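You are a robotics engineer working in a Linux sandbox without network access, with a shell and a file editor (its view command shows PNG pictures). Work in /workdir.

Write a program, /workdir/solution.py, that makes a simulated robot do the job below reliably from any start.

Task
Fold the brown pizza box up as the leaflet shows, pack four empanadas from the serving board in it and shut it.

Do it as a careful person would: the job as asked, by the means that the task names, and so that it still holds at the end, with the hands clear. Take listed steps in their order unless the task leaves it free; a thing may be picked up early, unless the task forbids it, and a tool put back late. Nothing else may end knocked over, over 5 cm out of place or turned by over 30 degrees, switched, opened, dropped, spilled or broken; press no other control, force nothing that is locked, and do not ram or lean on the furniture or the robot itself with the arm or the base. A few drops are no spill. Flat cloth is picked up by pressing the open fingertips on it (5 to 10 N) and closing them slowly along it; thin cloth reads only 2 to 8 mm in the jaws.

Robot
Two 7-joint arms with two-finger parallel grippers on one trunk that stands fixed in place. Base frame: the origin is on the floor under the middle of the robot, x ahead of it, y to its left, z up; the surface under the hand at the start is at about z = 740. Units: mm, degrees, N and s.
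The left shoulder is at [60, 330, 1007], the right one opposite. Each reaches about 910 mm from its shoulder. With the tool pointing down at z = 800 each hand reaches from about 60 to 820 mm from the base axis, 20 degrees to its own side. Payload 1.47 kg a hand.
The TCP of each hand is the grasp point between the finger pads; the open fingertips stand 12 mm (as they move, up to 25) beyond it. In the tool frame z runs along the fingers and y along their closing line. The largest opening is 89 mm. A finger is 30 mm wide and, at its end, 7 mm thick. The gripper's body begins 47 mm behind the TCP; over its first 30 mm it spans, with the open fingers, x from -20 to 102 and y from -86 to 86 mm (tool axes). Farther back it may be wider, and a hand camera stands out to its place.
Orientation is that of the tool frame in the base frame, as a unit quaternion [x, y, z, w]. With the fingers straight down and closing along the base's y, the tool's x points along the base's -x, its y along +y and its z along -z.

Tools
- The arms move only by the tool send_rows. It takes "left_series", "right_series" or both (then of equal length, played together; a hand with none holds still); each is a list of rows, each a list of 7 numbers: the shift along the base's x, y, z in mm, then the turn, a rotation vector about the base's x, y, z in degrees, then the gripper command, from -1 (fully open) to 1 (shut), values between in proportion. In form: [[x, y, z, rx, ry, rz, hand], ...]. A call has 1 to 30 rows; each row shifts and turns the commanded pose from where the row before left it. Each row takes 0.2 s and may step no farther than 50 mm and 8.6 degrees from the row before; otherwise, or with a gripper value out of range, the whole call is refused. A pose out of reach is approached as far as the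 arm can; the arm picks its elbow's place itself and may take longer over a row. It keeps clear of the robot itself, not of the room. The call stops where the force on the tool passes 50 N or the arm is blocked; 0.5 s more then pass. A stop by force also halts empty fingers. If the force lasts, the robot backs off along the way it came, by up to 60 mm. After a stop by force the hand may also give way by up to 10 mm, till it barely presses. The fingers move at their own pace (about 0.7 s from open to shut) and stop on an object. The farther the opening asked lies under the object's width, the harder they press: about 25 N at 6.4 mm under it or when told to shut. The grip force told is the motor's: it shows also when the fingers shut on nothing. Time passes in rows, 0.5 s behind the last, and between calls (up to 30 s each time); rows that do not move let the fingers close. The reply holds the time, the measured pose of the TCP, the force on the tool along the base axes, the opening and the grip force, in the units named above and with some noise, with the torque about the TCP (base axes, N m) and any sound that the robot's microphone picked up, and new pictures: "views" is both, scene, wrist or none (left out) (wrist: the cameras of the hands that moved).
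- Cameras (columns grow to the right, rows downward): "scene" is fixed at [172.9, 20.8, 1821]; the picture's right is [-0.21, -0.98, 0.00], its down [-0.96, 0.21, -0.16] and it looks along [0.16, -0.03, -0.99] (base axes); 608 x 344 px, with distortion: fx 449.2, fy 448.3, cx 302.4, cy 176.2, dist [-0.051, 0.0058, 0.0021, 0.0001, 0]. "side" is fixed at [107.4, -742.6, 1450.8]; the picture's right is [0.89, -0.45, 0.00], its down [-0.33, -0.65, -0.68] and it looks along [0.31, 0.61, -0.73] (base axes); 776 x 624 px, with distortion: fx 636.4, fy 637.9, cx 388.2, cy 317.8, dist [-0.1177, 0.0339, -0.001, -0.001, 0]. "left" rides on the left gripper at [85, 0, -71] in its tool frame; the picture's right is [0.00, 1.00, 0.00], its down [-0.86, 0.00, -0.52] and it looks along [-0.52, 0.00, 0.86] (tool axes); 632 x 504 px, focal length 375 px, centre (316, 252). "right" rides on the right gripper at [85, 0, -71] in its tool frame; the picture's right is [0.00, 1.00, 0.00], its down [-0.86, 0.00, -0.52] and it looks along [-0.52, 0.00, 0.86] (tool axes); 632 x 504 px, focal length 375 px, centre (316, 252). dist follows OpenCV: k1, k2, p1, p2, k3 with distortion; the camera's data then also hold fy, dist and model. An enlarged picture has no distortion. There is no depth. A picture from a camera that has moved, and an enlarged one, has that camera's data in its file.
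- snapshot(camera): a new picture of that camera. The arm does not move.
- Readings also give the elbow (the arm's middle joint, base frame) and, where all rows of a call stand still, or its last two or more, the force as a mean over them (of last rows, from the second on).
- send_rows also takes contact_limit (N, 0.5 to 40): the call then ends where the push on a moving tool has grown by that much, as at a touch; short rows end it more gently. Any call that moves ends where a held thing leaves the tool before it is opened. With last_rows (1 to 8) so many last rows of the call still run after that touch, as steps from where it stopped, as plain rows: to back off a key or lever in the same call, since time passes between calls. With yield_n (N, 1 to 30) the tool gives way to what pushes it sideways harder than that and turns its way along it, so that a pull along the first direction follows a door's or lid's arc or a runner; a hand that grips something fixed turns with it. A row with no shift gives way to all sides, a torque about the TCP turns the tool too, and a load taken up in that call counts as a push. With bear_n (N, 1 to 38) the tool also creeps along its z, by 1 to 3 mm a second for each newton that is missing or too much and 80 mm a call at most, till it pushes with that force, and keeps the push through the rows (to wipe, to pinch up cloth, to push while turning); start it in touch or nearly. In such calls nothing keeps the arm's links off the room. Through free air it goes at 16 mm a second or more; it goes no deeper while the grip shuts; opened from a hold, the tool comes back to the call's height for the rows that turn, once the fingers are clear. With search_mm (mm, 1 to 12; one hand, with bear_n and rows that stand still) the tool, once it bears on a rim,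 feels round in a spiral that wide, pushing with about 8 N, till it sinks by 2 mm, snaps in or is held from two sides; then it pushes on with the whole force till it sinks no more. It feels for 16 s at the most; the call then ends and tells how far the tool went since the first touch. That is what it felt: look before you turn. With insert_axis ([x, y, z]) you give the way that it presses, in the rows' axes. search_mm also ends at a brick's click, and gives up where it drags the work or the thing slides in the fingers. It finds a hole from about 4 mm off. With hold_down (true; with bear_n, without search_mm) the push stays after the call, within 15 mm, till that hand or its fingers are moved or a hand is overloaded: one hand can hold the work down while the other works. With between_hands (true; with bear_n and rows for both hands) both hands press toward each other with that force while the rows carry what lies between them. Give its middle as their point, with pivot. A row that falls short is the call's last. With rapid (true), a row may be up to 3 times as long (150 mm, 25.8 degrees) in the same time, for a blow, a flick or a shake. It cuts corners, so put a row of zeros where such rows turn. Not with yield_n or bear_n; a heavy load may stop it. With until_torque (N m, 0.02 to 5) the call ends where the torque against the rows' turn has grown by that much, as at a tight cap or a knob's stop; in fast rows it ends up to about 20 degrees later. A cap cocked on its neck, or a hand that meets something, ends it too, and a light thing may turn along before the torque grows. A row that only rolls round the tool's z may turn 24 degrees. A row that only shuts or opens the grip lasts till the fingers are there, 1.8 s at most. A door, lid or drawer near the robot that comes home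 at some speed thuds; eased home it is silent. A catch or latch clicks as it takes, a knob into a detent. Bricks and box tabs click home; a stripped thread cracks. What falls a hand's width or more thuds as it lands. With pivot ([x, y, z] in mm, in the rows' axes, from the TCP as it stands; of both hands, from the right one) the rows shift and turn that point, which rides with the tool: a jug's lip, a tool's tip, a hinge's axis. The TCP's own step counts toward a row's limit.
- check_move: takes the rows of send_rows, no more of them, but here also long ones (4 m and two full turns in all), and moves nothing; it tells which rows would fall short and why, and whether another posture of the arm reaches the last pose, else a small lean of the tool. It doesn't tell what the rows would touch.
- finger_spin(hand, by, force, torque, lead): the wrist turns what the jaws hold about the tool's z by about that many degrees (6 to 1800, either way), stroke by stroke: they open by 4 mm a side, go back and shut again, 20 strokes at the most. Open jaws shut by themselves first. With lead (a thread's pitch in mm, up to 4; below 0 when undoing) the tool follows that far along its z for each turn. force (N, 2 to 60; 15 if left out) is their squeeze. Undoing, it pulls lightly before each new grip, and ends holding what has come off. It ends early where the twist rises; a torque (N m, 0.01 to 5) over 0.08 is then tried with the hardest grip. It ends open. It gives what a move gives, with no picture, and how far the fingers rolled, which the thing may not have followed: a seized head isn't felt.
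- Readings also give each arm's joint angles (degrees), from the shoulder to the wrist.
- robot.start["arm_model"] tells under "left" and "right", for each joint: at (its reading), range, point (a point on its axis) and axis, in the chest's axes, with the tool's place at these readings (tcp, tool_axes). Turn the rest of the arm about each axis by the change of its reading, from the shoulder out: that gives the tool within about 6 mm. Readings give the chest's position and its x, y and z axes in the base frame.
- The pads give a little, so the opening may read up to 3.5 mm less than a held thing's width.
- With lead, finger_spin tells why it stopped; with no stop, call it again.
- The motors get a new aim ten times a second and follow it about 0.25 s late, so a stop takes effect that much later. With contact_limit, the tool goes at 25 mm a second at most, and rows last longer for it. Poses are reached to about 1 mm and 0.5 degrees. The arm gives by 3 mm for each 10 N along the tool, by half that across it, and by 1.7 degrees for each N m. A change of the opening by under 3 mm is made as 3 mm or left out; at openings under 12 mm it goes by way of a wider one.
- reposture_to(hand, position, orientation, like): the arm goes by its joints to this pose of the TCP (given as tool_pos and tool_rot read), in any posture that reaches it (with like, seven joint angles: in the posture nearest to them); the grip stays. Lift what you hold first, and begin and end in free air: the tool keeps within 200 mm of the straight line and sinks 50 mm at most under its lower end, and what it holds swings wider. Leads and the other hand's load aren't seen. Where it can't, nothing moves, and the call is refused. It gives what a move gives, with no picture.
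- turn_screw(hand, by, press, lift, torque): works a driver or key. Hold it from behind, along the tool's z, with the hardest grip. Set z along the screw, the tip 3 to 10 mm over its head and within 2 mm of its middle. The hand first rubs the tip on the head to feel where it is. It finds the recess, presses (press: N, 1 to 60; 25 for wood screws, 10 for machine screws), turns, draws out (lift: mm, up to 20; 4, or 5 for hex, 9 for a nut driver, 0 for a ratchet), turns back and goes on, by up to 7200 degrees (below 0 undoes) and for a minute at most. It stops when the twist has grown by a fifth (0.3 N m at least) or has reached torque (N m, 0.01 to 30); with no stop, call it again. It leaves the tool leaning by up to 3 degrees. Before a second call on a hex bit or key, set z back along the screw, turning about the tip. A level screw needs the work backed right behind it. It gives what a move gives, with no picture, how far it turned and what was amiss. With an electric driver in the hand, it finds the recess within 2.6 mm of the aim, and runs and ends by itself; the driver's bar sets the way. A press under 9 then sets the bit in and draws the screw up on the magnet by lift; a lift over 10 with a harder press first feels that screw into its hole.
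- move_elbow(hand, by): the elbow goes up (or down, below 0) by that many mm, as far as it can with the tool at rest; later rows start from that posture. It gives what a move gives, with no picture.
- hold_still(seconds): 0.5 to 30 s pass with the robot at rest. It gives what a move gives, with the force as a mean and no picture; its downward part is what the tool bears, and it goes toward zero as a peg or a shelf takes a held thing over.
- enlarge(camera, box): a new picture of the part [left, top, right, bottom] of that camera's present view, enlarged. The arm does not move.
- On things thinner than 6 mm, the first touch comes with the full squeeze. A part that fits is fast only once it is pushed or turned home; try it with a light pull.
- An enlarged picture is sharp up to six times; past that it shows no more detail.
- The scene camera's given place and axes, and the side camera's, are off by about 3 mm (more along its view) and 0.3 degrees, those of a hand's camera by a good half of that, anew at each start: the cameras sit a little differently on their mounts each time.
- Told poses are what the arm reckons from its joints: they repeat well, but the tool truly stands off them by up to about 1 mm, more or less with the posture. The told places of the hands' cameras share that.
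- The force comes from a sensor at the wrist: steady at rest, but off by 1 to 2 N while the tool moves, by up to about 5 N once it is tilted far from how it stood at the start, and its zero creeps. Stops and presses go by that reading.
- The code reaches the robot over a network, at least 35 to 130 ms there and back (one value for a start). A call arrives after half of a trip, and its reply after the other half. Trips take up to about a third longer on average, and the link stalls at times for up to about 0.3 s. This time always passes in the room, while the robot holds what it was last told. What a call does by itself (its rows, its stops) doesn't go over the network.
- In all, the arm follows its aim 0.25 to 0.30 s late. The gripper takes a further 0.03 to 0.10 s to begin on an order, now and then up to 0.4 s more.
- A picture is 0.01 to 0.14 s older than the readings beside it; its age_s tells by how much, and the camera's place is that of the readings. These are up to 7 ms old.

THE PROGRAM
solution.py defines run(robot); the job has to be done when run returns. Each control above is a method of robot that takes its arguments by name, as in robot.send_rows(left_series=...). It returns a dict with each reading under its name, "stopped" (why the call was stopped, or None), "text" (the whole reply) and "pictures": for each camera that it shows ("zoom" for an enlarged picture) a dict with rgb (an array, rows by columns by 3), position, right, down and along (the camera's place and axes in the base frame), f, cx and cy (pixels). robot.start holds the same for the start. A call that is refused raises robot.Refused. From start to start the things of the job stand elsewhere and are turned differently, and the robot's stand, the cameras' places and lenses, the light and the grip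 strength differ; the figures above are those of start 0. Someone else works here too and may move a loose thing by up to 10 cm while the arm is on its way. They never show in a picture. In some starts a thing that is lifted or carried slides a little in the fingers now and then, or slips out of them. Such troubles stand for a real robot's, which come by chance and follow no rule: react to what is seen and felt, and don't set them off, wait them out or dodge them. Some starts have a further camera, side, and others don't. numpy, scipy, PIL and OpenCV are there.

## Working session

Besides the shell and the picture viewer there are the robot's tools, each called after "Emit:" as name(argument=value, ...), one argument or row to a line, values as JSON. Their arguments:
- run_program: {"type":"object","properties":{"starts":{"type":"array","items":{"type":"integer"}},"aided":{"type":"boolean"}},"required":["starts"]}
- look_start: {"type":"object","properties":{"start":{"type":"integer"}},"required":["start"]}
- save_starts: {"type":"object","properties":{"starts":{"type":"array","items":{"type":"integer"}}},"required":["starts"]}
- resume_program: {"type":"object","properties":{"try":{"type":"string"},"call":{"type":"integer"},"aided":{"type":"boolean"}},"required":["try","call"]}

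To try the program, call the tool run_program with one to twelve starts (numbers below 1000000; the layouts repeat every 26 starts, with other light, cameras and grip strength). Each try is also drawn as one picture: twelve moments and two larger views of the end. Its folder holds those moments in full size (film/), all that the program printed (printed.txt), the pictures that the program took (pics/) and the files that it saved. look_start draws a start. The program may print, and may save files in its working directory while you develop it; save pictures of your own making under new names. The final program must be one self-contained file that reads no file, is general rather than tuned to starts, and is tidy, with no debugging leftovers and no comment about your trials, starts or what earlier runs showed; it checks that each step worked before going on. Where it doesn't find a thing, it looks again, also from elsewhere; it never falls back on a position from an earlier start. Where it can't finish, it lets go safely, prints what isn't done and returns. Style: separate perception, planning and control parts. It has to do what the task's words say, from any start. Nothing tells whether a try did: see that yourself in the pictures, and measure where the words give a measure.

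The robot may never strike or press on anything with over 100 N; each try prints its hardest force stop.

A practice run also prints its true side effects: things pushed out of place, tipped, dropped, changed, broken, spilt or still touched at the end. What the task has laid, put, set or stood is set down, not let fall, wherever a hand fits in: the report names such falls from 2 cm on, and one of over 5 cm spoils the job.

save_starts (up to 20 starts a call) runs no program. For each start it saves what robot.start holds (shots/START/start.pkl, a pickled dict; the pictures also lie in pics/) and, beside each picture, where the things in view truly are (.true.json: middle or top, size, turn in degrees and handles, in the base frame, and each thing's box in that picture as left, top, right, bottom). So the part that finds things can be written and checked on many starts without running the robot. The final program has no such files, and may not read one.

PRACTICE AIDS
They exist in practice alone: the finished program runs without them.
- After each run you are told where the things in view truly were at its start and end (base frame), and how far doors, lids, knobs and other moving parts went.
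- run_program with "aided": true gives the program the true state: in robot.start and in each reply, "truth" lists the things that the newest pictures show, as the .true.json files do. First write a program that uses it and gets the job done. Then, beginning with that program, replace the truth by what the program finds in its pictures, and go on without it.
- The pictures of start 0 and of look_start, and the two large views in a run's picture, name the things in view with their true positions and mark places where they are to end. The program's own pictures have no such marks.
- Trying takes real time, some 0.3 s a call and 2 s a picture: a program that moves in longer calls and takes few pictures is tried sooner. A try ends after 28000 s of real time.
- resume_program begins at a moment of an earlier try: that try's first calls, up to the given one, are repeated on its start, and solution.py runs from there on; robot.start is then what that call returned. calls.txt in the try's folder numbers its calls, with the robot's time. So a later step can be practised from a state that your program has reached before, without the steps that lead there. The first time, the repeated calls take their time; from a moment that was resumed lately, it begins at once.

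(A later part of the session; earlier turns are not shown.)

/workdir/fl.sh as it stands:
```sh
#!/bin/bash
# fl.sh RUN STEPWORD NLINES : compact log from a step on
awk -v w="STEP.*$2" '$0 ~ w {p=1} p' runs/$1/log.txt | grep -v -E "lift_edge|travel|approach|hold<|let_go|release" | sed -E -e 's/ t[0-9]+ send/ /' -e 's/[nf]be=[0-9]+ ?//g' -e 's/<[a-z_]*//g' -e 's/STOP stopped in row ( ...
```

```bash
cd /workdir; cat src/p1_see.py; ls runs | tail -30
```

```text
# ----------------------------------------------------------------------------------------------
# Perception
# ----------------------------------------------------------------------------------------------

class View:
    """One picture, with its camera and its pixels sorted by colour relative to the blue table."""

    MOUNT_SPREAD = np.array([1.7, 1.7, 3.0, 0.17, 0.17, 0.17])

    def __init__(self, camera, picture, mount=None, light=None):
        """light is the table's tint and brightness; if left out, the table must fill much of the picture."""
        self.camera, self.picture = camera, picture
        self.mount = self.usual_mount = np.zeros(6) if mount is None else mount
        self.mount_spread = self.MOUNT_SPREAD * (1.0 if mount is None else 0.25)
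        self.height, self.width = picture["rgb"].shape[:2]
        sharp = picture["rgb"].astype(np.float32) + 4
        soft = cv2.GaussianBlur(sharp, (0, 0), 1.1)
        chroma = np.log(soft[..., ::2] / soft[..., 1:2])
        level = soft.mean(2)
        self.light = tint, lit = light or self.table_light(chroma, level)
        red, blu = np.moveaxis(chroma - tint, 2, 0)
        warmth, hue = (red - blu) / 0.78, red + blu
        self.table = (warmth < 0.33) & (np.abs(hue) < 0.16) & (level > 0.42 * lit)
        self.card = (warmth > 0.76) & (warmth < 1.5) & (np.abs(hue + 0.08) < 0.14) & (level > 0.4 * lit)
        self.wood = (warmth > 0.85) & (hue > 0.08)
        self.paper = (np.abs(warmth - 0.55) < 0.22) & (np.abs(hue) < 0.12) & (level > 1.15 * lit)
        self.pastry = np.clip((warmth - 1.12) / 0.2, 0, 1) * np.clip((level / lit - 0.3) / 0.6, 0, 1) * (hue < 0.08)
        self.brownness = sharp[..., 0] - sharp[..., 2] * math.exp(tint[0] - tint[1] + 0.4)
        self.evidence = cv2.resize(self.card.astype(np.float32) - self.table, None, fx=0.25, fy=0.25,
                                   interpolation=cv2.INTER_AREA)

    def table_light(self, chroma, level):
        """The tint (log red and blue over green) and brightness of the table, the bluest thing in the work area."""
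        pixels = self.project(table_grid(5, xs=(380, 720), ys=(-520, 420)))
        chroma, level = self.sample(chroma, pixels), self.sample(level, pixels)
        chroma, level = chroma[level > 45], level[level > 45]
        if len(level) < 200:
            raise Failed(f"the {self.camera} camera doesn't show the table")
        blueness = chroma[:, 1] - chroma[:, 0]
        blue = blueness >= np.percentile(blueness, 85)
        for _ in range(3):
            tint = np.median(chroma[blue], 0)
            blue = np.linalg.norm(chroma - tint, axis=1) < 0.08
        return tint, np.percentile(level[blue], 35)

    def pose(self, mount=None):
        """The camera's place and axes (as columns), corrected by how it sits on its mount."""
        mount = self.mount if mount is None else mount
        axes = np.array([self.picture[k] for k in ("right", "down", "along")], float).T
        return self.picture["position"] + axes @ mount[:3], axes @ from_rotvec(mount[3:])

    def project(self, points, mount=None):
        """Pixel (column, row) of base-frame points."""
        position, axes = self.pose(mount)
        local = (points - position) @ axes
        x, y = np.moveaxis(local[..., :2] / np.maximum(local[..., 2:], 10.0), -1, 0)
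        p = self.picture
        if "dist" in p:
            k1, k2, p1, p2, k3 = p["dist"]
            r2 = np.minimum(x * x + y * y, 1.2)
            gain = 1 + r2 * (k1 + r2 * (k2 + r2 * k3))
            x, y = (x * gain + 2 * p1 * x * y + p2 * (r2 + 2 * x * x),
                    y * gain + 2 * p2 * x * y + p1 * (r2 + 2 * y * y))
        return np.stack([p["cx"] + p["f"] * x, p["cy"] + p.get("fy", p["f"]) * y], -1) - 0.5

    def sample(self, layer, pixels):
        """A layer's values at pixels (rows by columns by 2); zero outside the picture."""
        return cv2.remap(np.asarray(layer, np.float32), pixels.astype(np.float32), None, cv2.INTER_LINEAR)

    def silhouette(self, box, scale=1.0):
        """Mask of the box in this picture, and the middle of each panel in it."""
        pixels = self.project(box.faces(CORNER_PANEL, CORNERS))
        mask = np.zeros((round(self.height * scale), round(self.width * scale)), np.uint8)
        fixed = np.round(np.clip((pixels + 0.5) * scale - 0.5, -5000, 5000) * 16).astype(np.int32)
        middles = []
        for index in range(len(PANELS)):
            own = CORNER_PANEL == index
            cv2.fillConvexPoly(mask, cv2.convexHull(fixed[:, own].reshape(-1, 2)), 1, shift=4)
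            middles.append(pixels[:, own].mean((0, 1)))
        return mask, np.array(middles)


class Edges:
    """The box's outline in one view, matched to the nearest steps from card to table within reach."""

    def __init__(self, view, box, reach):
        mask, middles = view.silhouette(box)
        both = view.project(box.faces(RIM_PANEL, RIM))
        way = view.project(box.place(RIM_PANEL, RIM + RIM_WAY)) - both.mean(0)
        normal = way[:, ::-1] * [1, -1] / np.maximum(np.linalg.norm(way, axis=1, keepdims=True), 1e-6)
        normal *= np.sign(((both.mean(0) - middles[RIM_PANEL]) * normal).sum(1))[:, None]
        upper = ((both[1] - both[0]) * normal).sum(1) > 0
        pixel = np.where(upper[:, None], both[1], both[0])

        def along(layer, offsets):
            return view.sample(layer, pixel[:, None] + normal[:, None] * np.array(offsets)[:, None])

        bare = along(mask, [2.5, 4, 6]).max(1) < 0.3
        bare &= (np.abs(pixel - [view.width / 2, view.height / 2]) < [view.width / 2 - 6, view.height / 2 - 6]).all(1)
        offsets = np.arange(-reach - 4, reach + 5)
        card, table = along(view.card, offsets) > 0.5, along(view.table, offsets) > 0.5
        brown = along(view.brownness, offsets)
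        step = np.where(card[:, 1:-7] & table[:, 7:-1] & table[:, 8:], brown[:, 3:-5] - brown[:, 5:-3], 0)
        best = np.argmax(step / (1 + (offsets[4:-4] / reach) ** 2), 1)
        rows = np.arange(len(pixel))
        found = bare & (step[rows, best] > 4)
        profile = brown[rows[:, None], best[:, None] + np.arange(1, 8)]
        inner, outer = profile[:, :2].mean(1), profile[:, -2:].mean(1)
        share = np.clip((profile[:, 1:-1] - outer[:, None]) / np.maximum(inner - outer, 1)[:, None], 0, 1)
        miss = offsets[4:-4][best] + share.sum(1) - 2.5

        plain = (card | table)[:, [reach + 1, reach + 7]].all(1)
        plain &= table[:, reach + 1] | (along(view.table, range(3, 100, 3)).sum(1) > 2.5)
        self.view = view
        self.panel, self.normal = RIM_PANEL[found], normal[found]
        self.flat = RIM[found] + np.where(upper[found], CARD / 2, -CARD / 2)[:, None] * W
        self.target = pixel[found] + normal[found] * miss[found, None]
        agrees = found & (np.abs(miss) < 2.0)
        self.agreeing = np.bincount(RIM_PANEL[agrees], minlength=len(PANELS))
        self.against = np.bincount(RIM_PANEL[bare & plain & ~agrees], minlength=len(PANELS))

    def errors(self, box, mount=None):
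        return ((self.view.project(box.place(self.panel, self.flat), mount) - self.target) * self.normal).sum(1)


class Fit:
    """The box fitted to pictures, with how well its outline is borne out by them.

    spread gives the uncertainty of each value that is to be fitted. How the cameras sit on
    their mounts is fitted too.
    """

    PIXEL_NOISE = 1.2

    def __init__(self, views, guess, spread):
        names = list(spread)
        cameras = {view.camera: view for view in views}
        prior = np.concatenate([[guess[name] for name in names], *(v.usual_mount for v in cameras.values())])
        scale = np.concatenate([[spread[name] for name in names], *(v.mount_spread for v in cameras.values())])

        def unpack(state):
            values = prior + state * scale
            return (guess.changed(dict(zip(names, values))),
                    dict(zip(cameras, values[len(names):].reshape(-1, 6))))

        def residuals(state):
            box, mounts = unpack(state)
            errors = np.concatenate([e.errors(box, mounts[e.view.camera]) for e in edges])
            return np.r_[errors / np.sqrt(1 + np.abs(errors)) / self.PIXEL_NOISE, state]

        state = np.zeros(len(prior))
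        for reach in (14, 8, 4, 3):
            edges = [Edges(view, unpack(state)[0], reach) for view in views]
            result = least_squares(residuals, state, method="lm", xtol=1e-4, ftol=1e-4)
            state = result.x
            box, self.mounts = unpack(state)
            for view in views:
                view.mount = self.mounts[view.camera]
        self.box = box.changed({name: max(box[name], 0.0) for name in names if name in PANELS and "ear" not in name.split()})
        self.spread = dict(zip(names, scale * np.sqrt(np.diag(np.linalg.inv(result.jac.T @ result.jac)))))
        edges = [Edges(view, self.box, 3) for view in views]
        self.agreeing = dict(zip(PANELS, sum(e.agreeing for e in edges)))
        self.against = dict(zip(PANELS, sum(e.against for e in edges)))

    def support(self, names=PANELS):
        """Share of these panels' visible outline that lies where the fit has it."""
        agreeing, against = (sum(count[name] for name in names) for count in (self.agreeing, self.against))
        return agreeing / (agreeing + against + 1)

    def contradicted(self):
        return self.support() < 0.6 and sum(self.against.values()) > 12

    def sure(self):
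        return self.support() > 0.7 and max(self.spread["x"], self.spread["y"], 5 * self.spread["yaw"]) < 2.5


def overlap(views, box):
    """How much card, less how much bare table, the box would cover in the pictures."""
    return sum(float((view.evidence * view.silhouette(box, 0.25)[0]).sum()) for view in views)


def climb(views, box, steps):
    """Shift and fold the box, by ever smaller steps, to where it covers the card best."""
    best = overlap(views, box)
    for share in (1, 0.5, 0.25, 0.12):
        for _ in range(8):
            before = best
            for name, step in steps.items():
                for sign in (1, -1):
                    trial = box.changed({name: box[name] + sign * share * step})
                    score = overlap(views, trial)
                    if score > best + 2:
                        box, best = trial, score
                        break
            if best == before:
                break
    return box


POSE_STEPS = {"x": 30, "y": 30, "yaw": 10}


def track_box(views, guess, locked, unsure=()):
    """Fit the box starting from where it was. The creases in unsure may be far from their guesses."""
    spread = {"x": 4, "y": 4, "yaw": 1.5}
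    spread.update({name: 3 for name in PANELS if abs(guess[name]) > 3 and name not in locked})
    unsure = [name for name in unsure if name not in locked]
    spread.update(dict.fromkeys(unsure, 8))
    steps = dict.fromkeys(unsure, 30)
    fit = Fit(views, guess, spread)
    fit = Fit(views, climb(views, fit.box, steps), spread) if unsure else fit
    if fit.support() < 0.85:
        wide = Fit(views, climb(views, climb(views, guess, POSE_STEPS), {**POSE_STEPS, **steps}), spread)
        if wide.sure() and wide.support() > fit.support() + 0.05:
            return wide
    return fit


def find_box(views, shape):
    """Fit a box that is folded like shape, wherever on the table it lies."""
    grid = table_grid(10)
    card = sum(view.sample(view.card, view.project(grid)) for view in views) > 0.5
    card = cv2.morphologyEx(card.astype(np.uint8), cv2.MORPH_OPEN, np.ones((5, 5), np.uint8))
    if not card.any():
        return Fit(views, shape, POSE_STEPS)
    middle = grid[largest_patch(card)].mean(0)
    local_middle = shape.to_local(shape.place(RIM_PANEL, RIM).mean(0))
    fits = []
    for yaw in range(0, 360, 30):
        x, y, _ = middle - turned(W, yaw) @ local_middle
        guess = climb(views, shape.changed({"x": x, "y": y, "yaw": yaw}), POSE_STEPS)
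        fits.append(Fit(views, guess, {"x": 10, "y": 10, "yaw": 4}))
    return max(fits, key=lambda fit: sum(fit.agreeing.values()))


GRID_X, GRID_Y = (160, 920), (-760, 640)


def table_grid(cell, z=TABLE_Z, xs=GRID_X, ys=GRID_Y):
    x, y = np.meshgrid(np.arange(*xs, cell), np.arange(*ys, cell), indexing="ij")
    return np.stack([x, y, np.full(x.shape, z)], -1)


def largest_patch(mask):
    count, labels, stats, _ = cv2.connectedComponentsWithStats(mask.astype(np.uint8))
    return labels == 1 + np.argmax(stats[1:, cv2.CC_STAT_AREA]) if count > 1 else mask.astype(bool)


class Room:
    """What stands round the box: the table's edges, the serving board and the sloping leaflet."""

    CELL = 4
    BOARD_HEIGHT, LEAFLET_SLOPE, LEAFLET_HEIGHT = 42, 55, 270

    def __init__(self, views, box):
        grid = table_grid(self.CELL)
        pixels = [view.project(grid) for view in views]

        def seen(layer):
            mask = sum(view.sample(layer(view), p) for view, p in zip(views, pixels)) > 0.5
            return cv2.morphologyEx(mask.astype(np.uint8), cv2.MORPH_OPEN, np.ones((4, 4), np.uint8)) > 0

        def distance(mask):
            return cv2.distanceTransform((~mask).astype(np.uint8), cv2.DIST_L2, 5) * self.CELL

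        table, own = seen(lambda v: v.table), seen(lambda v: v.silhouette(box)[0])
        table &= largest_patch(distance(table | own) <= 2 * self.CELL)
        table[:int(np.median(table.argmax(0)[table.any(0)]))] = False
        top = np.zeros(table.shape, np.uint8)
        cv2.fillConvexPoly(top, cv2.convexHull(np.argwhere(table)[:, ::-1].astype(np.int32)), 1)
        top = top > 0
        self.inset = distance(~np.pad(top, 1))[1:-1, 1:-1] - distance(top)
        leaflet = largest_patch(seen(lambda v: v.paper) & top)
        self.foot = self.leaflet_foot(grid[leaflet][:, :2]) if leaflet.sum() * self.CELL ** 2 > 5000 else None
        things = seen(lambda v: v.wood | (v.pastry > 0.5)) & (self.inset > 12) & ~own & (distance(leaflet) > 20)
        self.board = grid[largest_patch(things)].mean(0) if things.any() else None
        self.gap = distance(things) - self.CELL

    @staticmethod
    def leaflet_foot(points):
        """The leaflet's front edge: its direction away from the robot, its offset, and where it ends."""
        def hugging(angle):
            depth = points @ [cos(angle), sin(angle)]
            return (depth < np.percentile(depth, 0.5) + 15).sum()

        angle = max(range(-40, 41), key=hugging)
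        back, across = np.array([cos(angle), sin(angle)]), np.array([-sin(angle), cos(angle)])
        offset = np.percentile(points @ back, 0.5) - 3
        ends = np.percentile(points[points @ back < offset + 120] @ across, [0, 100])
        return back, offset, across, ends

    def read(self, layer, points):
        cells = np.round((points[..., :2] - [GRID_X[0], GRID_Y[0]]) / self.CELL).astype(int)
        inside = np.clip(cells, 0, np.array(layer.shape) - 1)
        return layer[inside[..., 0], inside[..., 1]]

    def leaflet_clearance(self, points):
        if self.foot is None:
            return np.full(points.shape[:-1], 1000.0)
        back, offset, across, ends = self.foot
        height = points[..., 2] - TABLE_Z
        slope = (offset - points[..., :2] @ back) * sin(self.LEAFLET_SLOPE) + height * cos(self.LEAFLET_SLOPE)
        beside = np.abs(points[..., :2] @ across - ends.mean()) - np.ptp(ends) / 2 - 15
        return np.maximum.reduce([slope, beside, height - self.LEAFLET_HEIGHT])

    def clearance(self, points):
        """How far base-frame points are from the board, what lies on it, and the leaflet."""
        low = np.maximum(self.read(self.gap, points), points[..., 2] - TABLE_Z - self.BOARD_HEIGHT)
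        return np.minimum(low, self.leaflet_clearance(points))


EMPANADA = np.array([(0, -24), (35, -22), (48, -19), (53, -10), (48, 3), (38, 13), (22, 20),
                     (0, 24), (-22, 20), (-38, 13), (-48, 3), (-53, -10), (-48, -19), (-35, -22)], float)


class Empanada(NamedTuple):
    """Its middle on the surface that bears it, the direction of its length, and how well it matched."""
    foot: np.ndarray
    yaw: float
    score: float


def empanada_template(yaw, cell):
    """Weights that average an empanada's area and subtract the average of a band round it."""
    half = int(64 / cell)
    fine = np.zeros((4 * (2 * half + 1),) * 2, np.uint8)
    outline = (EMPANADA @ turned(W, yaw)[:2, :2].T / cell + half + 0.5) * 4 - 0.5
    cv2.fillConvexPoly(fine, np.round(outline[:, ::-1] * 16).astype(np.int32), 1, shift=4)
    band = (cv2.distanceTransform(1 - fine, cv2.DIST_L2, 5) < 4 * 8 / cell) & (fine == 0)
    inner, outer = (cv2.resize(m.astype(np.float32), None, fx=0.25, fy=0.25, interpolation=cv2.INTER_AREA)
                    for m in (fine, band))
    return inner / inner.sum() - outer / outer.sum()


def find_empanadas(view, z, cell=3.0, xs=GRID_X, ys=GRID_Y):
    """The empanadas in a picture, best first, taking them to lie on a surface at height z."""
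    grid = table_grid(cell, z + 9, xs, ys)
    pastry = view.sample(view.pastry, view.project(grid))
    yaws = np.arange(0, 360, 6)
    scores = np.array([cv2.filter2D(pastry, -1, empanada_template(yaw, cell), borderType=cv2.BORDER_CONSTANT)
                       for yaw in yaws])
    best = scores.max(0)
    found = []
    while best.max() > 0.42:
        i, j = np.unravel_index(np.argmax(best), best.shape)
        k = np.argmax(scores[:, i, j])
        before, peak, after = scores[[k - 1, k, (k + 1) % len(yaws)], i, j]
        yaw = yaws[k] + 3 * (after - before) / max(2 * peak - before - after, 1e-6)
        found.append(Empanada(grid[i, j] - 9 * W, float(yaw), float(peak)))
        local = (grid - grid[i, j]) @ turned(W, yaw)
        best[np.hypot(local[..., 0] / 85, local[..., 1] / 34) < 1] = 0
    return found


class Eyes:
    """Takes pictures, and keeps what has been learnt about each camera."""

    def __init__(self, robot, offsets):
        self.robot, self.offsets = robot, offsets
        self.mounts, self.lights = {}, {}

    def look(self, camera, overview=False):
        """A new view. The light is judged from overviews alone, since close views may show no table."""
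        picture = self.robot.snapshot(camera=camera)["pictures"][camera]
        picture = {**picture, "position": picture["position"] - self.offsets.get(camera, np.zeros(3))}
        view = View(camera, picture, self.mounts.get(camera), None if overview else self.lights.get(camera))
        self.lights[camera] = view.light
        return view


042_start2
042_start24
042_start25
042_start7
043_start10
043_start7
044_start10
044_start2
044_start7
045_start0
045_start12
045_start13
045_start17
045_start18
045_start2
045_start24
045_start25
045_start7
046_start1
046_start11
046_start14
046_start16
046_start2
046_start25
046_start3
046_start5
046_start6
046_start7
046_start8
046_start9
```

```bash
cd /workdir; W=175 ./fl.sh 046_start1 locking 70
```

```text
STEP folding and locking the front wall call 180 wall 852
  183 look box(392.6 -211.9 184.1) ns=88 fs=91 nfe=88 ffe=88 T(391.0 -212.0 184.0) || ns=87 fs=91 ffe=84 
  193 look box(393.0 -212.4 184.0) ns=88 fs=91 nfe=88 ffe=89 front=2 T(392.0 -212.0 184.0) || ns=87 fs=90 nfe=84 front=3
199 *6 crease_wall_top |l [-1 -113 82] F[-1 -1 0] ns=86 nfe=87 ffe=88 front=72 top=10 inner=8 
200 *17 crease_wall_top |l [-1 -202 131] F[-0 0 -0] fs=88 nfe=86 front=33 top=2 
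  203 look box(395.5 -211.1 184.2) ns=88 fs=91 nfe=88 ffe=89 front=36 T(392.0 -212.0 184.0) || ns=86 fs=88 nfe=86 front=33 top=2
205 *14 crease_wall_top |l [15 -67 88] F[-1 -2 0] o50.5 g1.2 ns=85 nfe=88 ffe=88 front=78 top=7 inner=5 
206 *9 crease_wall_top |l [15 -93 40] F[-1 -1 -0] o18.9 nfe=87 front=70 top=5 inner=4 bw=2 
207 *24 crease_wall_top |l [15 -124 10] F[1 -0 8] o16.7 g1.8 nfe=86 ffe=86 front=6 top=89 inner=10 
208 *12 crease_wall_top |l [15 -135 122] F[-0 0 -0] o45.1 fs=87 front=20 top=44 
  211 look box(395.1 -212.4 184.2) ns=89 fs=91 nfe=88 ffe=89 front=20 top=46 T(393.0 -212.0 184.0) || ns=85 fs=87 nfe=86 front=20 top=44
213 *4 roll_inner_wall |l [15 -169 44] F[-0 0 -0] 
214 *26 roll_inner_wall |l [14 -61 54] F[-1 -4 5] ns=87 nfe=98 ffe=93 front=91 top=78 inner=7 
215 *10 roll_inner_wall |l [14 -82 55] F[-1 0 4] o47.5 g1.1 ns=88 nfe=89 ffe=89 front=85 top=77 inner=6 
216 *9 roll_inner_wall |l [15 -72 44] F[-1 -0 6] o37.3 g1.9 front=82 top=89 inner=7 
217 *6 roll_inner_wall |l [15 -67 38] F[0 -2 10] o41.3 g5.0 ns=91 nfe=93 ffe=92 front=87 top=96 inner=10 
218 *5 roll_inner_wall |l [15 -67 35] F[-0 -1 6] o42.1 g12.0 top=95 inner=16 
219 *4 fold_frontHOOK |l [14 -71 28] F[3 -5 18] o30.5 g21.0 nfe=90 ffe=90 front=89 top=98 inner=60 
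PRINT Trouble with folding and locking the front wall: the inner wall won't go down
  226 survey box(393.8 -211.2 184.0) ns=88 fs=92 nfe=88 ffe=89 front=48 top=72 inner=34 T(392.0 -212.0 184.0) || fs=91 inner=29
  229 look box(392.9 -194.9 184.0) ns=87 fs=92 nfe=88 ffe=89 front=47 top=68 inner=31 T(392.0 -212.0 184.0) || ns=87 fs=91 ffe=88 front=50 top=56 inner=29
  237 look box(392.9 -195.3 184.1) ns=87 fs=92 nfe=88 ffe=89 front=70 top=35 inner=31 T(392.0 -211.0 184.0) || ns=87 fs=91 ffe=88 front=50 top=56 inner=29
239 *4 roll_inner_wall |l [15 -96 67] F[-1 0 0] nfe=86 
240 *26 roll_inner_wall |l [14 -61 53] F[1 -1 4] ns=88 nfe=88 front=60 top=77 inner=36 
241 *10 roll_inner_wall |l [15 -84 53] F[-0 0 2] o46.7 ns=89 nfe=87 inner=37 
242 *9 roll_inner_wall |l [14 -73 44] F[1 -1 8] o37.3 g1.8 ns=90 nfe=88 top=79 
243 *6 roll_inner_wall |l [14 -69 43] F[5 -8 20] o42.9 g13.6 nfe=91 ffe=90 front=61 top=74 inner=43 
PRINT Trouble with folding and locking the front wall: the inner wall has slipped from under the finger
  250 survey box(394.0 -210.9 184.1) ns=88 fs=91 nfe=88 ffe=89 front=48 top=119 inner=3 T(392.0 -211.0 184.0) || inner=29
  253 look box(392.3 -187.4 184.0) ns=87 fs=92 nfe=88 ffe=89 front=49 top=119 inner=3 T(392.0 -211.0 184.0) || ns=87 fs=91 ffe=88 front=50 top=56 inner=29
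  261 look box(390.2 -189.7 184.2) ns=87 fs=92 nfe=88 ffe=89 front=173 top=119 inner=3 T(392.0 -211.0 184.0) || ns=87 fs=91 nfe=86 ffe=88 front=50 inner=29
262 *11 catch_inner_wall |l [14 -45 24] F[1 -7 8] o48.1 g3.0 ns=88 fs=90 nfe=87 ffe=87 front=36 top=91 inner=30 
263 *12 catch_inner_wall |l [14 -36 33] F[1 -5 7] o47.5 g2.7 ns=87 nfe=86 ffe=88 front=53 top=79 inner=26 LEFT3
264 *9 catch_inner_wall |l [15 -39 45] F[-1 -1 3] o44.3 front=56 top=76 inner=35 LEFT4
265 *5 catch_inner_wall |l [15 -66 48] F[0 -1 2] o43.2 ffe=86 front=38 top=73 
266 *10 catch_inner_wall |l [15 -68 35] F[2 -3 10] o40.8 g6.1 ns=90 fs=91 nfe=90 ffe=87 top=86 inner=38 
267 *5 fold_frontHOOK |l [13 -70 28] F[1 -1 18] o41.6 g16.9 ns=91 nfe=87 front=32 top=88 inner=37 
PRINT Trouble with folding and locking the front wall: the inner wall won't go down
  274 survey box(394.0 -210.6 184.2) ns=88 fs=90 nfe=88 ffe=89 front=38 top=62 inner=40 T(392.0 -211.0 184.0) || inner=29
  277 look box(393.6 -210.0 184.2) ns=88 fs=90 nfe=88 ffe=89 front=36 top=53 inner=33 T(392.0 -211.0 184.0) || ns=87 fs=90 nfe=86 ffe=86 top=56 inner=29
  285 look box(395.3 -211.1 184.2) ns=88 fs=90 nfe=88 ffe=89 front=39 top=44 inner=33 T(392.0 -211.0 184.0) || ns=87 fs=90 ffe=86 front=38 top=56 inner=29
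287 *4 roll_inner_wall |l [15 -127 58] F[-0 -0 -0] nfe=86 
288 *26 roll_inner_wall |l [15 -62 52] F[0 -2 3] ns=87 nfe=90 ffe=89 front=76 top=73 inner=33 
289 *10 roll_inner_wall |l [15 -84 53] F[-0 1 2] o47.5 fs=90 nfe=88 ffe=88 front=62 top=77 inner=37 
290 *9 roll_inner_wall |l [14 -76 41] F[0 -1 4] o36.7 g2.0 ns=91 nfe=95 ffe=89 front=73 inner=38 
291 *6 roll_inner_wall |l [14 -70 37] F[2 -4 11] o38.9 g4.3 ns=92 nfe=98 front=80 top=71 inner=48 
292 *5 roll_inner_wall |l [14 -68 36] F[1 -2 10] o39.7 g7.4 front=85 top=60 inner=66 
293 *4 fold_frontHOOK |l [14 -74 19] F[-1 1 4] o19.2 g3.4 ns=89 nfe=90 ffe=90 front=89 top=88 inner=75 
294 *15 lock_frontHOOK |l [14 -76 6] F[-0 -4 0] o14.3 g20.0 top=71 inner=103 
295 *3 lock_frontHOOK |l [14 -79 5] F[-1 -3 -0] o9.2 front=90 inner=109 
296 *13 lock_frontHOOK |l [15 -78 61] F[-1 -0 -0] top=79 inner=100 
297 *9 lock_frontHOOK |l [14 -76 52] F[2 -3 12] top=82 inner=97 heard: click, click 
298 *3 lock_frontHOOK |l [14 -78 71] F[-0 0 -0] front=89 
299 *2 fold_frontHOOK |l [15 -79 150] F[-0 -0 -1] 
  302 survey box(394.8 -210.2 184.1) T(393.0 -210.0 184.0) || 
STEP raising the back wall call 302 wall 1481
  307 survey box(394.7 -210.0 184.1) T(393.0 -210.0 184.0) || 
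  309 look box(394.3 -210.1 184.3) T(393.0 -210.0 184.0) || 
  316 look box(394.5 -209.0 184.2) T(393.0 -210.0 184.0) || 
322 *12 raise_back_wallHOOK |r [-1 345 171] F[-0 0 0] 
  324 look box(394.6 -209.3 184.2) lid=8 T(393.0 -211.0 184.0) || 
326 *17 raise_back_wallHOOK |r [0 337 30] F[-0 -0 0] o30.5 
327 *4 raise_back_wallHOOK |r [0 298 25] F[-0 -0 0] o30.5 lid=7 
328 *10 raise_back_wallHOOK |r [-0 286 68] F[0 -1 -0] o2.7 flap=8 bw=3 lid=19 
329 *23 raise_back_wallHOOK |r [-0 51 217] F[-4 3 -7] o3.2 flap=-14 bw=85 lid=18 
330 *10 raise_back_wallHOOK |r [0 158 203] F[-0 -0 -1] o2.7 bw=56 
331 *13 raise_back_wallHOOK |r [0 216 279] F[-1 -0 0] o40.0 bw=31 
  334 survey box(395.0 -210.3 184.1) bw=29 lid=18 T(393.0 -211.0 184.0) || bw=31 lid=16
STEP folding the lid's far wing call 335 wall 1652
338 *8 fold_wingHOOK |r [-146 262 170] F[-0 -0 0] o40.0 
```

```bash
cd /workdir; for s in 25 5 9 1 6 8 11 14 16; do echo "== $s"; grep -E "roll_inner|PRINT.*front wall|look box.*top=" runs/046_start$s/log.txt | head -9 | sed -E -e 's/ t[0-9]+ send/ /' -e 's/[nf]be=[0-9]+ ?//g' -e 's/<[a-z_]*//g' -e 's/STOP stopped in row ([0-9]+).*held thing.*/LEFT\1/' -e 's/ TRUE/ T/' -e 's/ o0.0//' -e 's/roll_inner_wall/R/' -e 's/box\([^)]*\)//' -e 's/T\([^)]*\)//' | cut -c1-170; done
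```

```text
== 25
  249 look  ns=85 fs=90 nfe=87 ffe=88 front=37  || ns=86 fs=88 nfe=87 front=34 top=4
  257 look  ns=87 fs=90 nfe=87 ffe=88 front=21 top=42  || ns=86 fs=87 nfe=87 front=22 top=41
259 *4 R |l [15 -170 43] F[-0 0 0] 
260 *26 R |l [15 -61 54] F[-0 -4 6] ns=88 nfe=95 ffe=94 front=91 top=77 inner=8 
261 *10 R |l [15 -81 55] F[-1 0 4] o47.5 nfe=89 ffe=89 front=86 top=74 inner=6 
262 *9 R |l [15 -73 42] F[-0 -2 5] o35.5 ns=89 nfe=92 ffe=92 front=91 top=89 inner=7 
263 *6 R |l [15 -66 37] F[0 0 8] o39.1 g3.5 ns=90 nfe=91 ffe=91 front=90 top=98 inner=9 
264 *5 R |l [15 -66 35] F[0 -0 7] o38.9 g7.7 nfe=90 ffe=90 top=99 inner=17 
== 5
  163 look  ns=88 fs=90 nfe=89 ffe=89 front=35  || ns=86 fs=86 ffe=85 front=34 top=3
  171 look  ns=87 fs=90 nfe=89 ffe=89 front=23 top=43  || ns=85 fs=86 ffe=85 front=23 top=42
173 *4 R |l [16 -168 45] F[-0 -0 0] nfe=86 
174 *26 R |l [14 -61 53] F[-0 -4 5] ns=87 nfe=98 ffe=96 front=91 top=78 inner=8 
175 *10 R |l [15 -81 55] F[-1 -0 4] o47.9 fs=88 nfe=89 ffe=89 front=85 top=75 inner=6 
176 *9 R |l [14 -71 46] F[-0 -1 4] o36.1 ns=88 nfe=91 front=87 top=81 inner=7 LEFT9
177 *1 R |l [14 -72 41] F[0 -0 8] o36.1 g2.1 ns=90 ffe=90 front=88 top=93 
178 *6 R |l [14 -67 35] F[1 0 10] o39.2 g6.3 ns=91 nfe=93 ffe=92 front=91 top=98 inner=13 
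179 *5 R |l [14 -67 32] F[-1 0 6] o39.5 g9.3 nfe=92 ffe=91 top=99 inner=24 
== 9
  170 look  ns=88 fs=87 nfe=86 ffe=88 front=3  || ns=87 fs=86 nfe=84 front=4 top=-2
  189 look  ns=86 fs=87 nfe=86 ffe=88 front=18 top=48  || ns=85 fs=83 nfe=86 front=18 top=47
191 *4 R |l [15 -170 41] F[-0 -1 0] 
192 *26 R |l [14 -60 54] F[-0 -2 5] ns=87 nfe=96 ffe=102 front=89 top=80 inner=6 
193 *10 R |l [15 -82 54] F[-1 -1 4] o47.9 nfe=89 ffe=89 front=85 top=79 
194 *9 R |l [15 -71 44] F[1 -1 6] o37.6 g1.2 ns=89 nfe=90 ffe=90 front=83 top=90 inner=7 
195 *6 R |l [14 -67 38] F[2 -4 11] o39.3 g5.0 ns=91 nfe=94 ffe=94 front=89 top=97 inner=9 
196 *5 R |l [14 -66 34] F[1 -2 7] o39.3 g10.1 ns=92 top=98 inner=21 
== 1
  203 look  ns=88 fs=91 nfe=88 ffe=89 front=36  || ns=86 fs=88 nfe=86 front=33 top=2
  211 look  ns=89 fs=91 nfe=88 ffe=89 front=20 top=46  || ns=85 fs=87 nfe=86 front=20 top=44
213 *4 R |l [15 -169 44] F[-0 0 -0] 
214 *26 R |l [14 -61 54] F[-1 -4 5] ns=87 nfe=98 ffe=93 front=91 top=78 inner=7 
215 *10 R |l [14 -82 55] F[-1 0 4] o47.5 g1.1 ns=88 nfe=89 ffe=89 front=85 top=77 inner=6 
216 *9 R |l [15 -72 44] F[-1 -0 6] o37.3 g1.9 front=82 top=89 inner=7 
217 *6 R |l [15 -67 38] F[0 -2 10] o41.3 g5.0 ns=91 nfe=93 ffe=92 front=87 top=96 inner=10 
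218 *5 R |l [15 -67 35] F[-0 -1 6] o42.1 g12.0 top=95 inner=16 
PRINT Trouble with folding and locking the front wall: the inner wall won't go down
== 6
  219 look  ns=89 fs=89 nfe=87 ffe=89 front=35  || ns=86 fs=84 nfe=86 front=34 top=4
  227 look  ns=90 fs=89 nfe=87 ffe=89 front=25 top=41  || ns=86 fs=84 nfe=86 front=25 top=41
229 *4 R |l [16 -165 48] F[-0 0 0] ffe=85 
230 *26 R |l [15 -61 54] F[0 -3 6] ns=87 nfe=97 ffe=98 front=91 top=75 inner=8 
231 *10 R |l [15 -81 55] F[-1 -0 4] o48.5 ns=88 nfe=89 ffe=89 front=82 top=72 inner=6 
232 *9 R |l [15 -72 43] F[0 -2 7] o37.6 g2.7 ns=87 front=85 top=66 inner=4 
233 *6 R |l [14 -67 37] F[1 -4 11] o40.0 g5.0 ns=88 nfe=93 ffe=93 front=91 top=70 
234 *5 R |l [14 -69 33] F[-0 -6 8] o38.4 g5.2 top=72 inner=6 
PRINT Trouble with folding and locking the front wall: the inner wall won't go down
== 8
  153 look  ns=86 fs=87 nfe=88 ffe=88 front=34  || ns=86 fs=86 nfe=86 front=33 top=3
  161 look  ns=87 fs=87 nfe=88 ffe=88 front=26 top=42  || ns=86 fs=86 nfe=86 front=26 top=41
163 *4 R |l [15 -164 49] F[-0 -0 0] 
164 *26 R |l [14 -61 54] F[0 -4 7] ns=87 nfe=96 ffe=95 front=91 top=76 inner=8 
165 *10 R |l [14 -82 55] F[-1 -1 4] o48.8 nfe=89 ffe=89 front=81 top=71 inner=6 
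166 *9 R |l [14 -73 44] F[0 -2 8] o40.5 g3.0 top=69 inner=5 
167 *6 R |l [14 -68 37] F[-0 -2 10] o41.6 g4.6 nfe=91 ffe=93 front=88 top=72 
168 *5 R |l [14 -67 33] F[-1 -2 6] o41.2 g3.6 ns=88 nfe=94 ffe=96 front=91 top=77 inner=6 
PRINT Trouble with folding and locking the front wall: the inner wall won't go down
== 11
  199 look  ns=83 fs=87 nfe=85 ffe=86 front=36  || ns=85 fs=84 nfe=86 front=34 top=3
  208 look  ns=84 fs=87 nfe=85 ffe=86 front=17 top=48  || ns=84 fs=84 nfe=86 front=18 top=47
210 *4 R |l [15 -169 42] F[-1 0 0] ffe=85 
211 *26 R |l [15 -61 55] F[-1 -2 5] ns=87 nfe=98 ffe=102 front=91 top=76 inner=6 
212 *10 R |l [15 -83 54] F[-1 -1 3] o47.7 nfe=89 ffe=89 front=83 inner=5 
213 *9 R |l [14 -73 45] F[-1 -1 7] o37.6 g1.8 nfe=93 ffe=96 front=82 top=87 inner=6 
214 *6 R |l [15 -66 39] F[0 -0 10] o39.3 g4.3 ns=91 nfe=102 ffe=104 front=91 top=92 inner=7 
215 *5 R |l [15 -65 37] F[0 -0 9] o41.2 g21.3 inner=10 
PRINT Trouble with folding and locking the front wall: the inner wall won't go down
== 14
  162 look  ns=88 fs=90 nfe=89 ffe=88 front=3  || ns=86 fs=88 nfe=85 front=4 top=-2
  180 look  ns=86 fs=90 nfe=89 ffe=88 front=24 top=42  || ns=86 fs=85 nfe=87 front=24 top=42
182 *4 R |l [15 -167 47] F[-0 0 0] 
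183 *26 R |l [14 -61 54] F[1 -4 6] ns=87 nfe=97 ffe=98 front=91 top=76 inner=8 
184 *10 R |l [14 -82 55] F[-1 -0 4] o48.4 nfe=89 ffe=89 front=82 top=74 inner=6 
185 *9 R |l [12 -73 45] F[0 -3 3] o34.3 ns=86 nfe=90 front=88 top=60 inner=3 LEFT9
186 *1 R |l [13 -73 43] F[-1 -3 8] o35.9 g2.5 top=63 
187 *6 R |l [14 -70 34] F[2 -7 11] o39.5 g5.8 ns=87 nfe=94 ffe=92 front=91 top=66 inner=4 
188 *5 R |l [14 -72 29] F[0 -7 5] o37.7 ffe=93 
== 16
  183 look  ns=89 fs=91 nfe=86 ffe=87 front=36  || ns=87 fs=87 nfe=87 front=33 top=4
  192 look  ns=87 fs=91 nfe=86 ffe=87 front=19 top=45  || ns=87 fs=86 nfe=87 front=20 top=42
194 *4 R |l [15 -169 42] F[0 0 -0] 
195 *26 R |l [14 -61 54] F[0 -4 5] ns=88 nfe=94 ffe=96 front=91 top=76 inner=7 
196 *10 R |l [14 -81 55] F[-0 0 3] o48.3 nfe=89 ffe=89 front=83 top=73 inner=6 
197 *9 R |l [14 -72 44] F[1 -2 8] o38.0 g3.5 top=68 inner=4 
198 *6 R |l [14 -66 38] F[0 -2 9] o39.9 g4.4 nfe=92 ffe=92 front=90 top=71 
199 *5 R |l [14 -68 33] F[0 -4 8] o38.4 g4.6 front=91 top=77 inner=5 
PRINT Trouble with folding and locking the front wall: the inner wall won't go down
```

```bash
cd /workdir; for s in 0 7 24 2 10; do echo "== $s"; grep -E "roll_inner|PRINT.*front wall|fold_front" runs/042_start$s/log.txt | grep -v -E "crease_wall|lift_edge|travel|hold|approach|lock_front" | head -8 | sed -E -e 's/ t[0-9]+ send/ /' -e 's/[nf]be=[0-9]+ ?//g' -e 's/<[a-z_]*//g' -e 's/STOP stopped in row ([0-9]+).*held thing.*/LEFT\1/' -e 's/ TRUE/ T/' -e 's/ o0.0//' -e 's/roll_inner_wall/R/' -e 's/box\([^)]*\)//' -e 's/T\([^)]*\)//' | cut -c1-170; done; grep -n -A14 "def roll_inner_wall" runs/042_start0/solution.py; grep -n -A9 "def top_roller" runs/042_start0/solution.py
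```

```text
== 0
198 *4 R |l [15 -171 50] F[0 1 -0] 
199 *26 R |l [15 -45 53] F[1 -0 4] ns=88 nfe=103 ffe=104 front=88 top=84 inner=7 
200 *8 R |l [14 -78 53] F[1 -1 3] o64.8 g1.7 ns=87 nfe=86 ffe=86 front=38 top=76 inner=5 
201 *7 R |l [14 -77 39] F[1 -6 9] o58.8 g5.4 front=34 top=110 inner=6 
202 *4 R |l [14 -74 42] F[3 -21 28] o44.4 g14.9 ns=90 nfe=150 ffe=150 front=47 top=117 
203 *5 fold_front |l [14 -73 19] F[-0 -1 6] o17.8 ns=77 nfe=136 ffe=136 front=31 top=157 inner=7 
210 *6 fold_front |l [14 -72 43] F[1 0 4] o45.9 |r [1 66 6] F[2 -2 6] o89.5 g2.5 ns=78 nfe=112 ffe=112 front=35 top=114 inner=7 STOP stopped in row 6 (left hand): the for
PRINT Trouble with folding and locking the front wall: a move was cut short: stopped in row 6 (left hand): the force on the tool passed its limit at 53 N (the readings ar
== 7
150 *4 R |l [14 -170 53] F[0 0 1] 
151 *26 R |l [14 -46 52] F[-0 -3 6] ns=87 nfe=99 ffe=103 front=91 top=77 inner=12 
152 *8 R |l [14 -75 54] F[0 1 3] o65.0 g1.2 ns=88 nfe=88 ffe=88 front=78 top=90 inner=9 
153 *7 R |l [14 -70 42] F[2 3 11] o58.5 g3.4 ns=90 nfe=89 ffe=89 top=86 inner=26 
154 *4 R |l [14 -65 33] F[-0 -0 2] o38.8 g1.3 ns=89 nfe=90 ffe=90 front=88 top=89 inner=32 LEFT4
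155 *1 R |l [14 -66 33] F[-1 1 4] o38.4 g1.4 nfe=89 ffe=89 top=90 
156 *5 fold_front |l [14 -74 21] F[2 -4 16] o20.5 g9.6 ns=90 nfe=90 ffe=90 front=90 top=97 inner=60 
162 *2 fold_front |l [15 -79 149] F[0 -0 -0] 
== 24
200 *4 R |l [15 -168 53] F[-1 0 -0] 
201 *26 R |l [15 -45 53] F[-1 -2 3] ns=87 nfe=102 ffe=98 front=91 top=79 inner=9 
202 *8 R |l [15 -75 54] F[0 2 3] o64.8 g1.4 ns=88 nfe=89 ffe=89 front=79 top=88 inner=8 
203 *7 R |l [15 -69 43] F[1 3 9] o58.1 g3.2 ns=90 top=89 inner=21 
204 *4 R |l [15 -66 36] F[-1 0 2] o38.3 g1.5 nfe=91 ffe=90 front=89 top=94 LEFT4
205 *1 R |l [15 -66 32] F[-0 1 4] o38.3 front=90 top=97 inner=24 
206 *5 fold_front |l [14 -74 22] F[2 -6 12] o20.8 g7.8 top=98 inner=59 
212 *2 fold_front |l [15 -79 148] F[-0 0 -1] 
== 2
177 *4 R |l [15 -169 54] F[0 -0 -0] 
178 *26 R |l [15 -47 55] F[2 -6 10] ns=85 nfe=108 ffe=102 front=91 top=69 inner=16 
179 *8 R |l [15 -76 54] F[1 1 3] o64.5 ns=87 nfe=94 ffe=89 front=83 top=83 inner=10 
180 *7 R |l [15 -71 41] F[1 1 7] o57.5 g2.8 ns=91 nfe=93 front=84 top=92 inner=18 
181 *4 R |l [15 -66 36] F[1 -1 7] o39.9 g6.9 nfe=92 front=86 inner=28 
182 *5 fold_front |l [15 -73 23] F[0 -5 13] o20.4 g6.9 ns=90 nfe=91 ffe=90 front=90 top=98 inner=59 
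188 *2 fold_front |l [15 -78 150] F[0 0 -0] 
== 10
243 *4 R |l [15 -167 56] F[0 0 0] 
244 *26 R |l [15 -45 52] F[-0 -2 4] ns=88 nfe=98 ffe=95 front=91 top=80 inner=10 
245 *8 R |l [15 -74 54] F[0 2 4] o64.3 g1.5 nfe=88 ffe=89 front=77 top=90 inner=9 
246 *7 R |l [15 -68 43] F[1 4 10] o58.9 g4.3 ns=90 nfe=89 top=89 inner=20 
247 *4 R |l [15 -66 35] F[-1 -0 1] o38.1 g2.1 nfe=92 ffe=90 front=89 top=93 inner=25 LEFT4
248 *1 R |l [15 -66 34] F[-1 0 4] o37.6 g1.2 nfe=91 top=95 
249 *5 fold_front |l [14 -74 24] F[2 -6 16] o20.3 g8.1 front=90 top=98 inner=57 
256 *2 fold_front |l [15 -77 150] F[-0 -0 -0] 
1379:    def roll_inner_wall(self):
1380-        """Push the front wall upright and the inner wall over the ears, then fold it down with a fingertip."""
1381-        wall, top = self.box["front wall"], self.rolled()
1382-        start = top_roller(wall, top).moved(-12 * V)
1383-        self.move(left=[start.moved(60 * W), start])
1384-        self.expect({"front wall": 45, "wall top": 50, "inner wall": 40})
1385-        self.move(left=[top_roller(wall + (89 - wall) * s, top + (92 - top) * s ** 2) for s in np.linspace(0, 1, 26)])
1386-        self.move(left=[front_jaws(-36, 52, 28).slow(8)])
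1387-        self.move(left=[front_jaws(-36, 40, 28), front_jaws(-35, 35, 22)], step=3)
1388-        self.move(left=[front_jaws(-33, 31, 5).slow(4)])
1389-
1390-    def catch_inner_wall(self):
1391-        """With both its creases soft already: push the front wall up with one finger, the other above the inner wall."""
1392-        wall = self.box["front wall"]
1393-        self.move(left=[top_catcher(wall, 45).moved([0, -12, 90]), top_catcher(wall, 45).moved(-12 * V)], step=20)
647:def top_roller(wall, top):
648-    """Shut fingers that touch the inner wall's outer face near its end."""
649-    out, w = top_crease(wall)
650-    angle = wall + top
651-    over = max(0.0, -cos(angle))
652-    radius = 38 + 5 * over ** 2
653-    out += max(radius * cos(angle), 52 * cos(angle)) + 8.5 - 1.5 * over
654-    return front_jaws(out, w + radius * sin(angle) + 1.5 * over)
655-
656-
```

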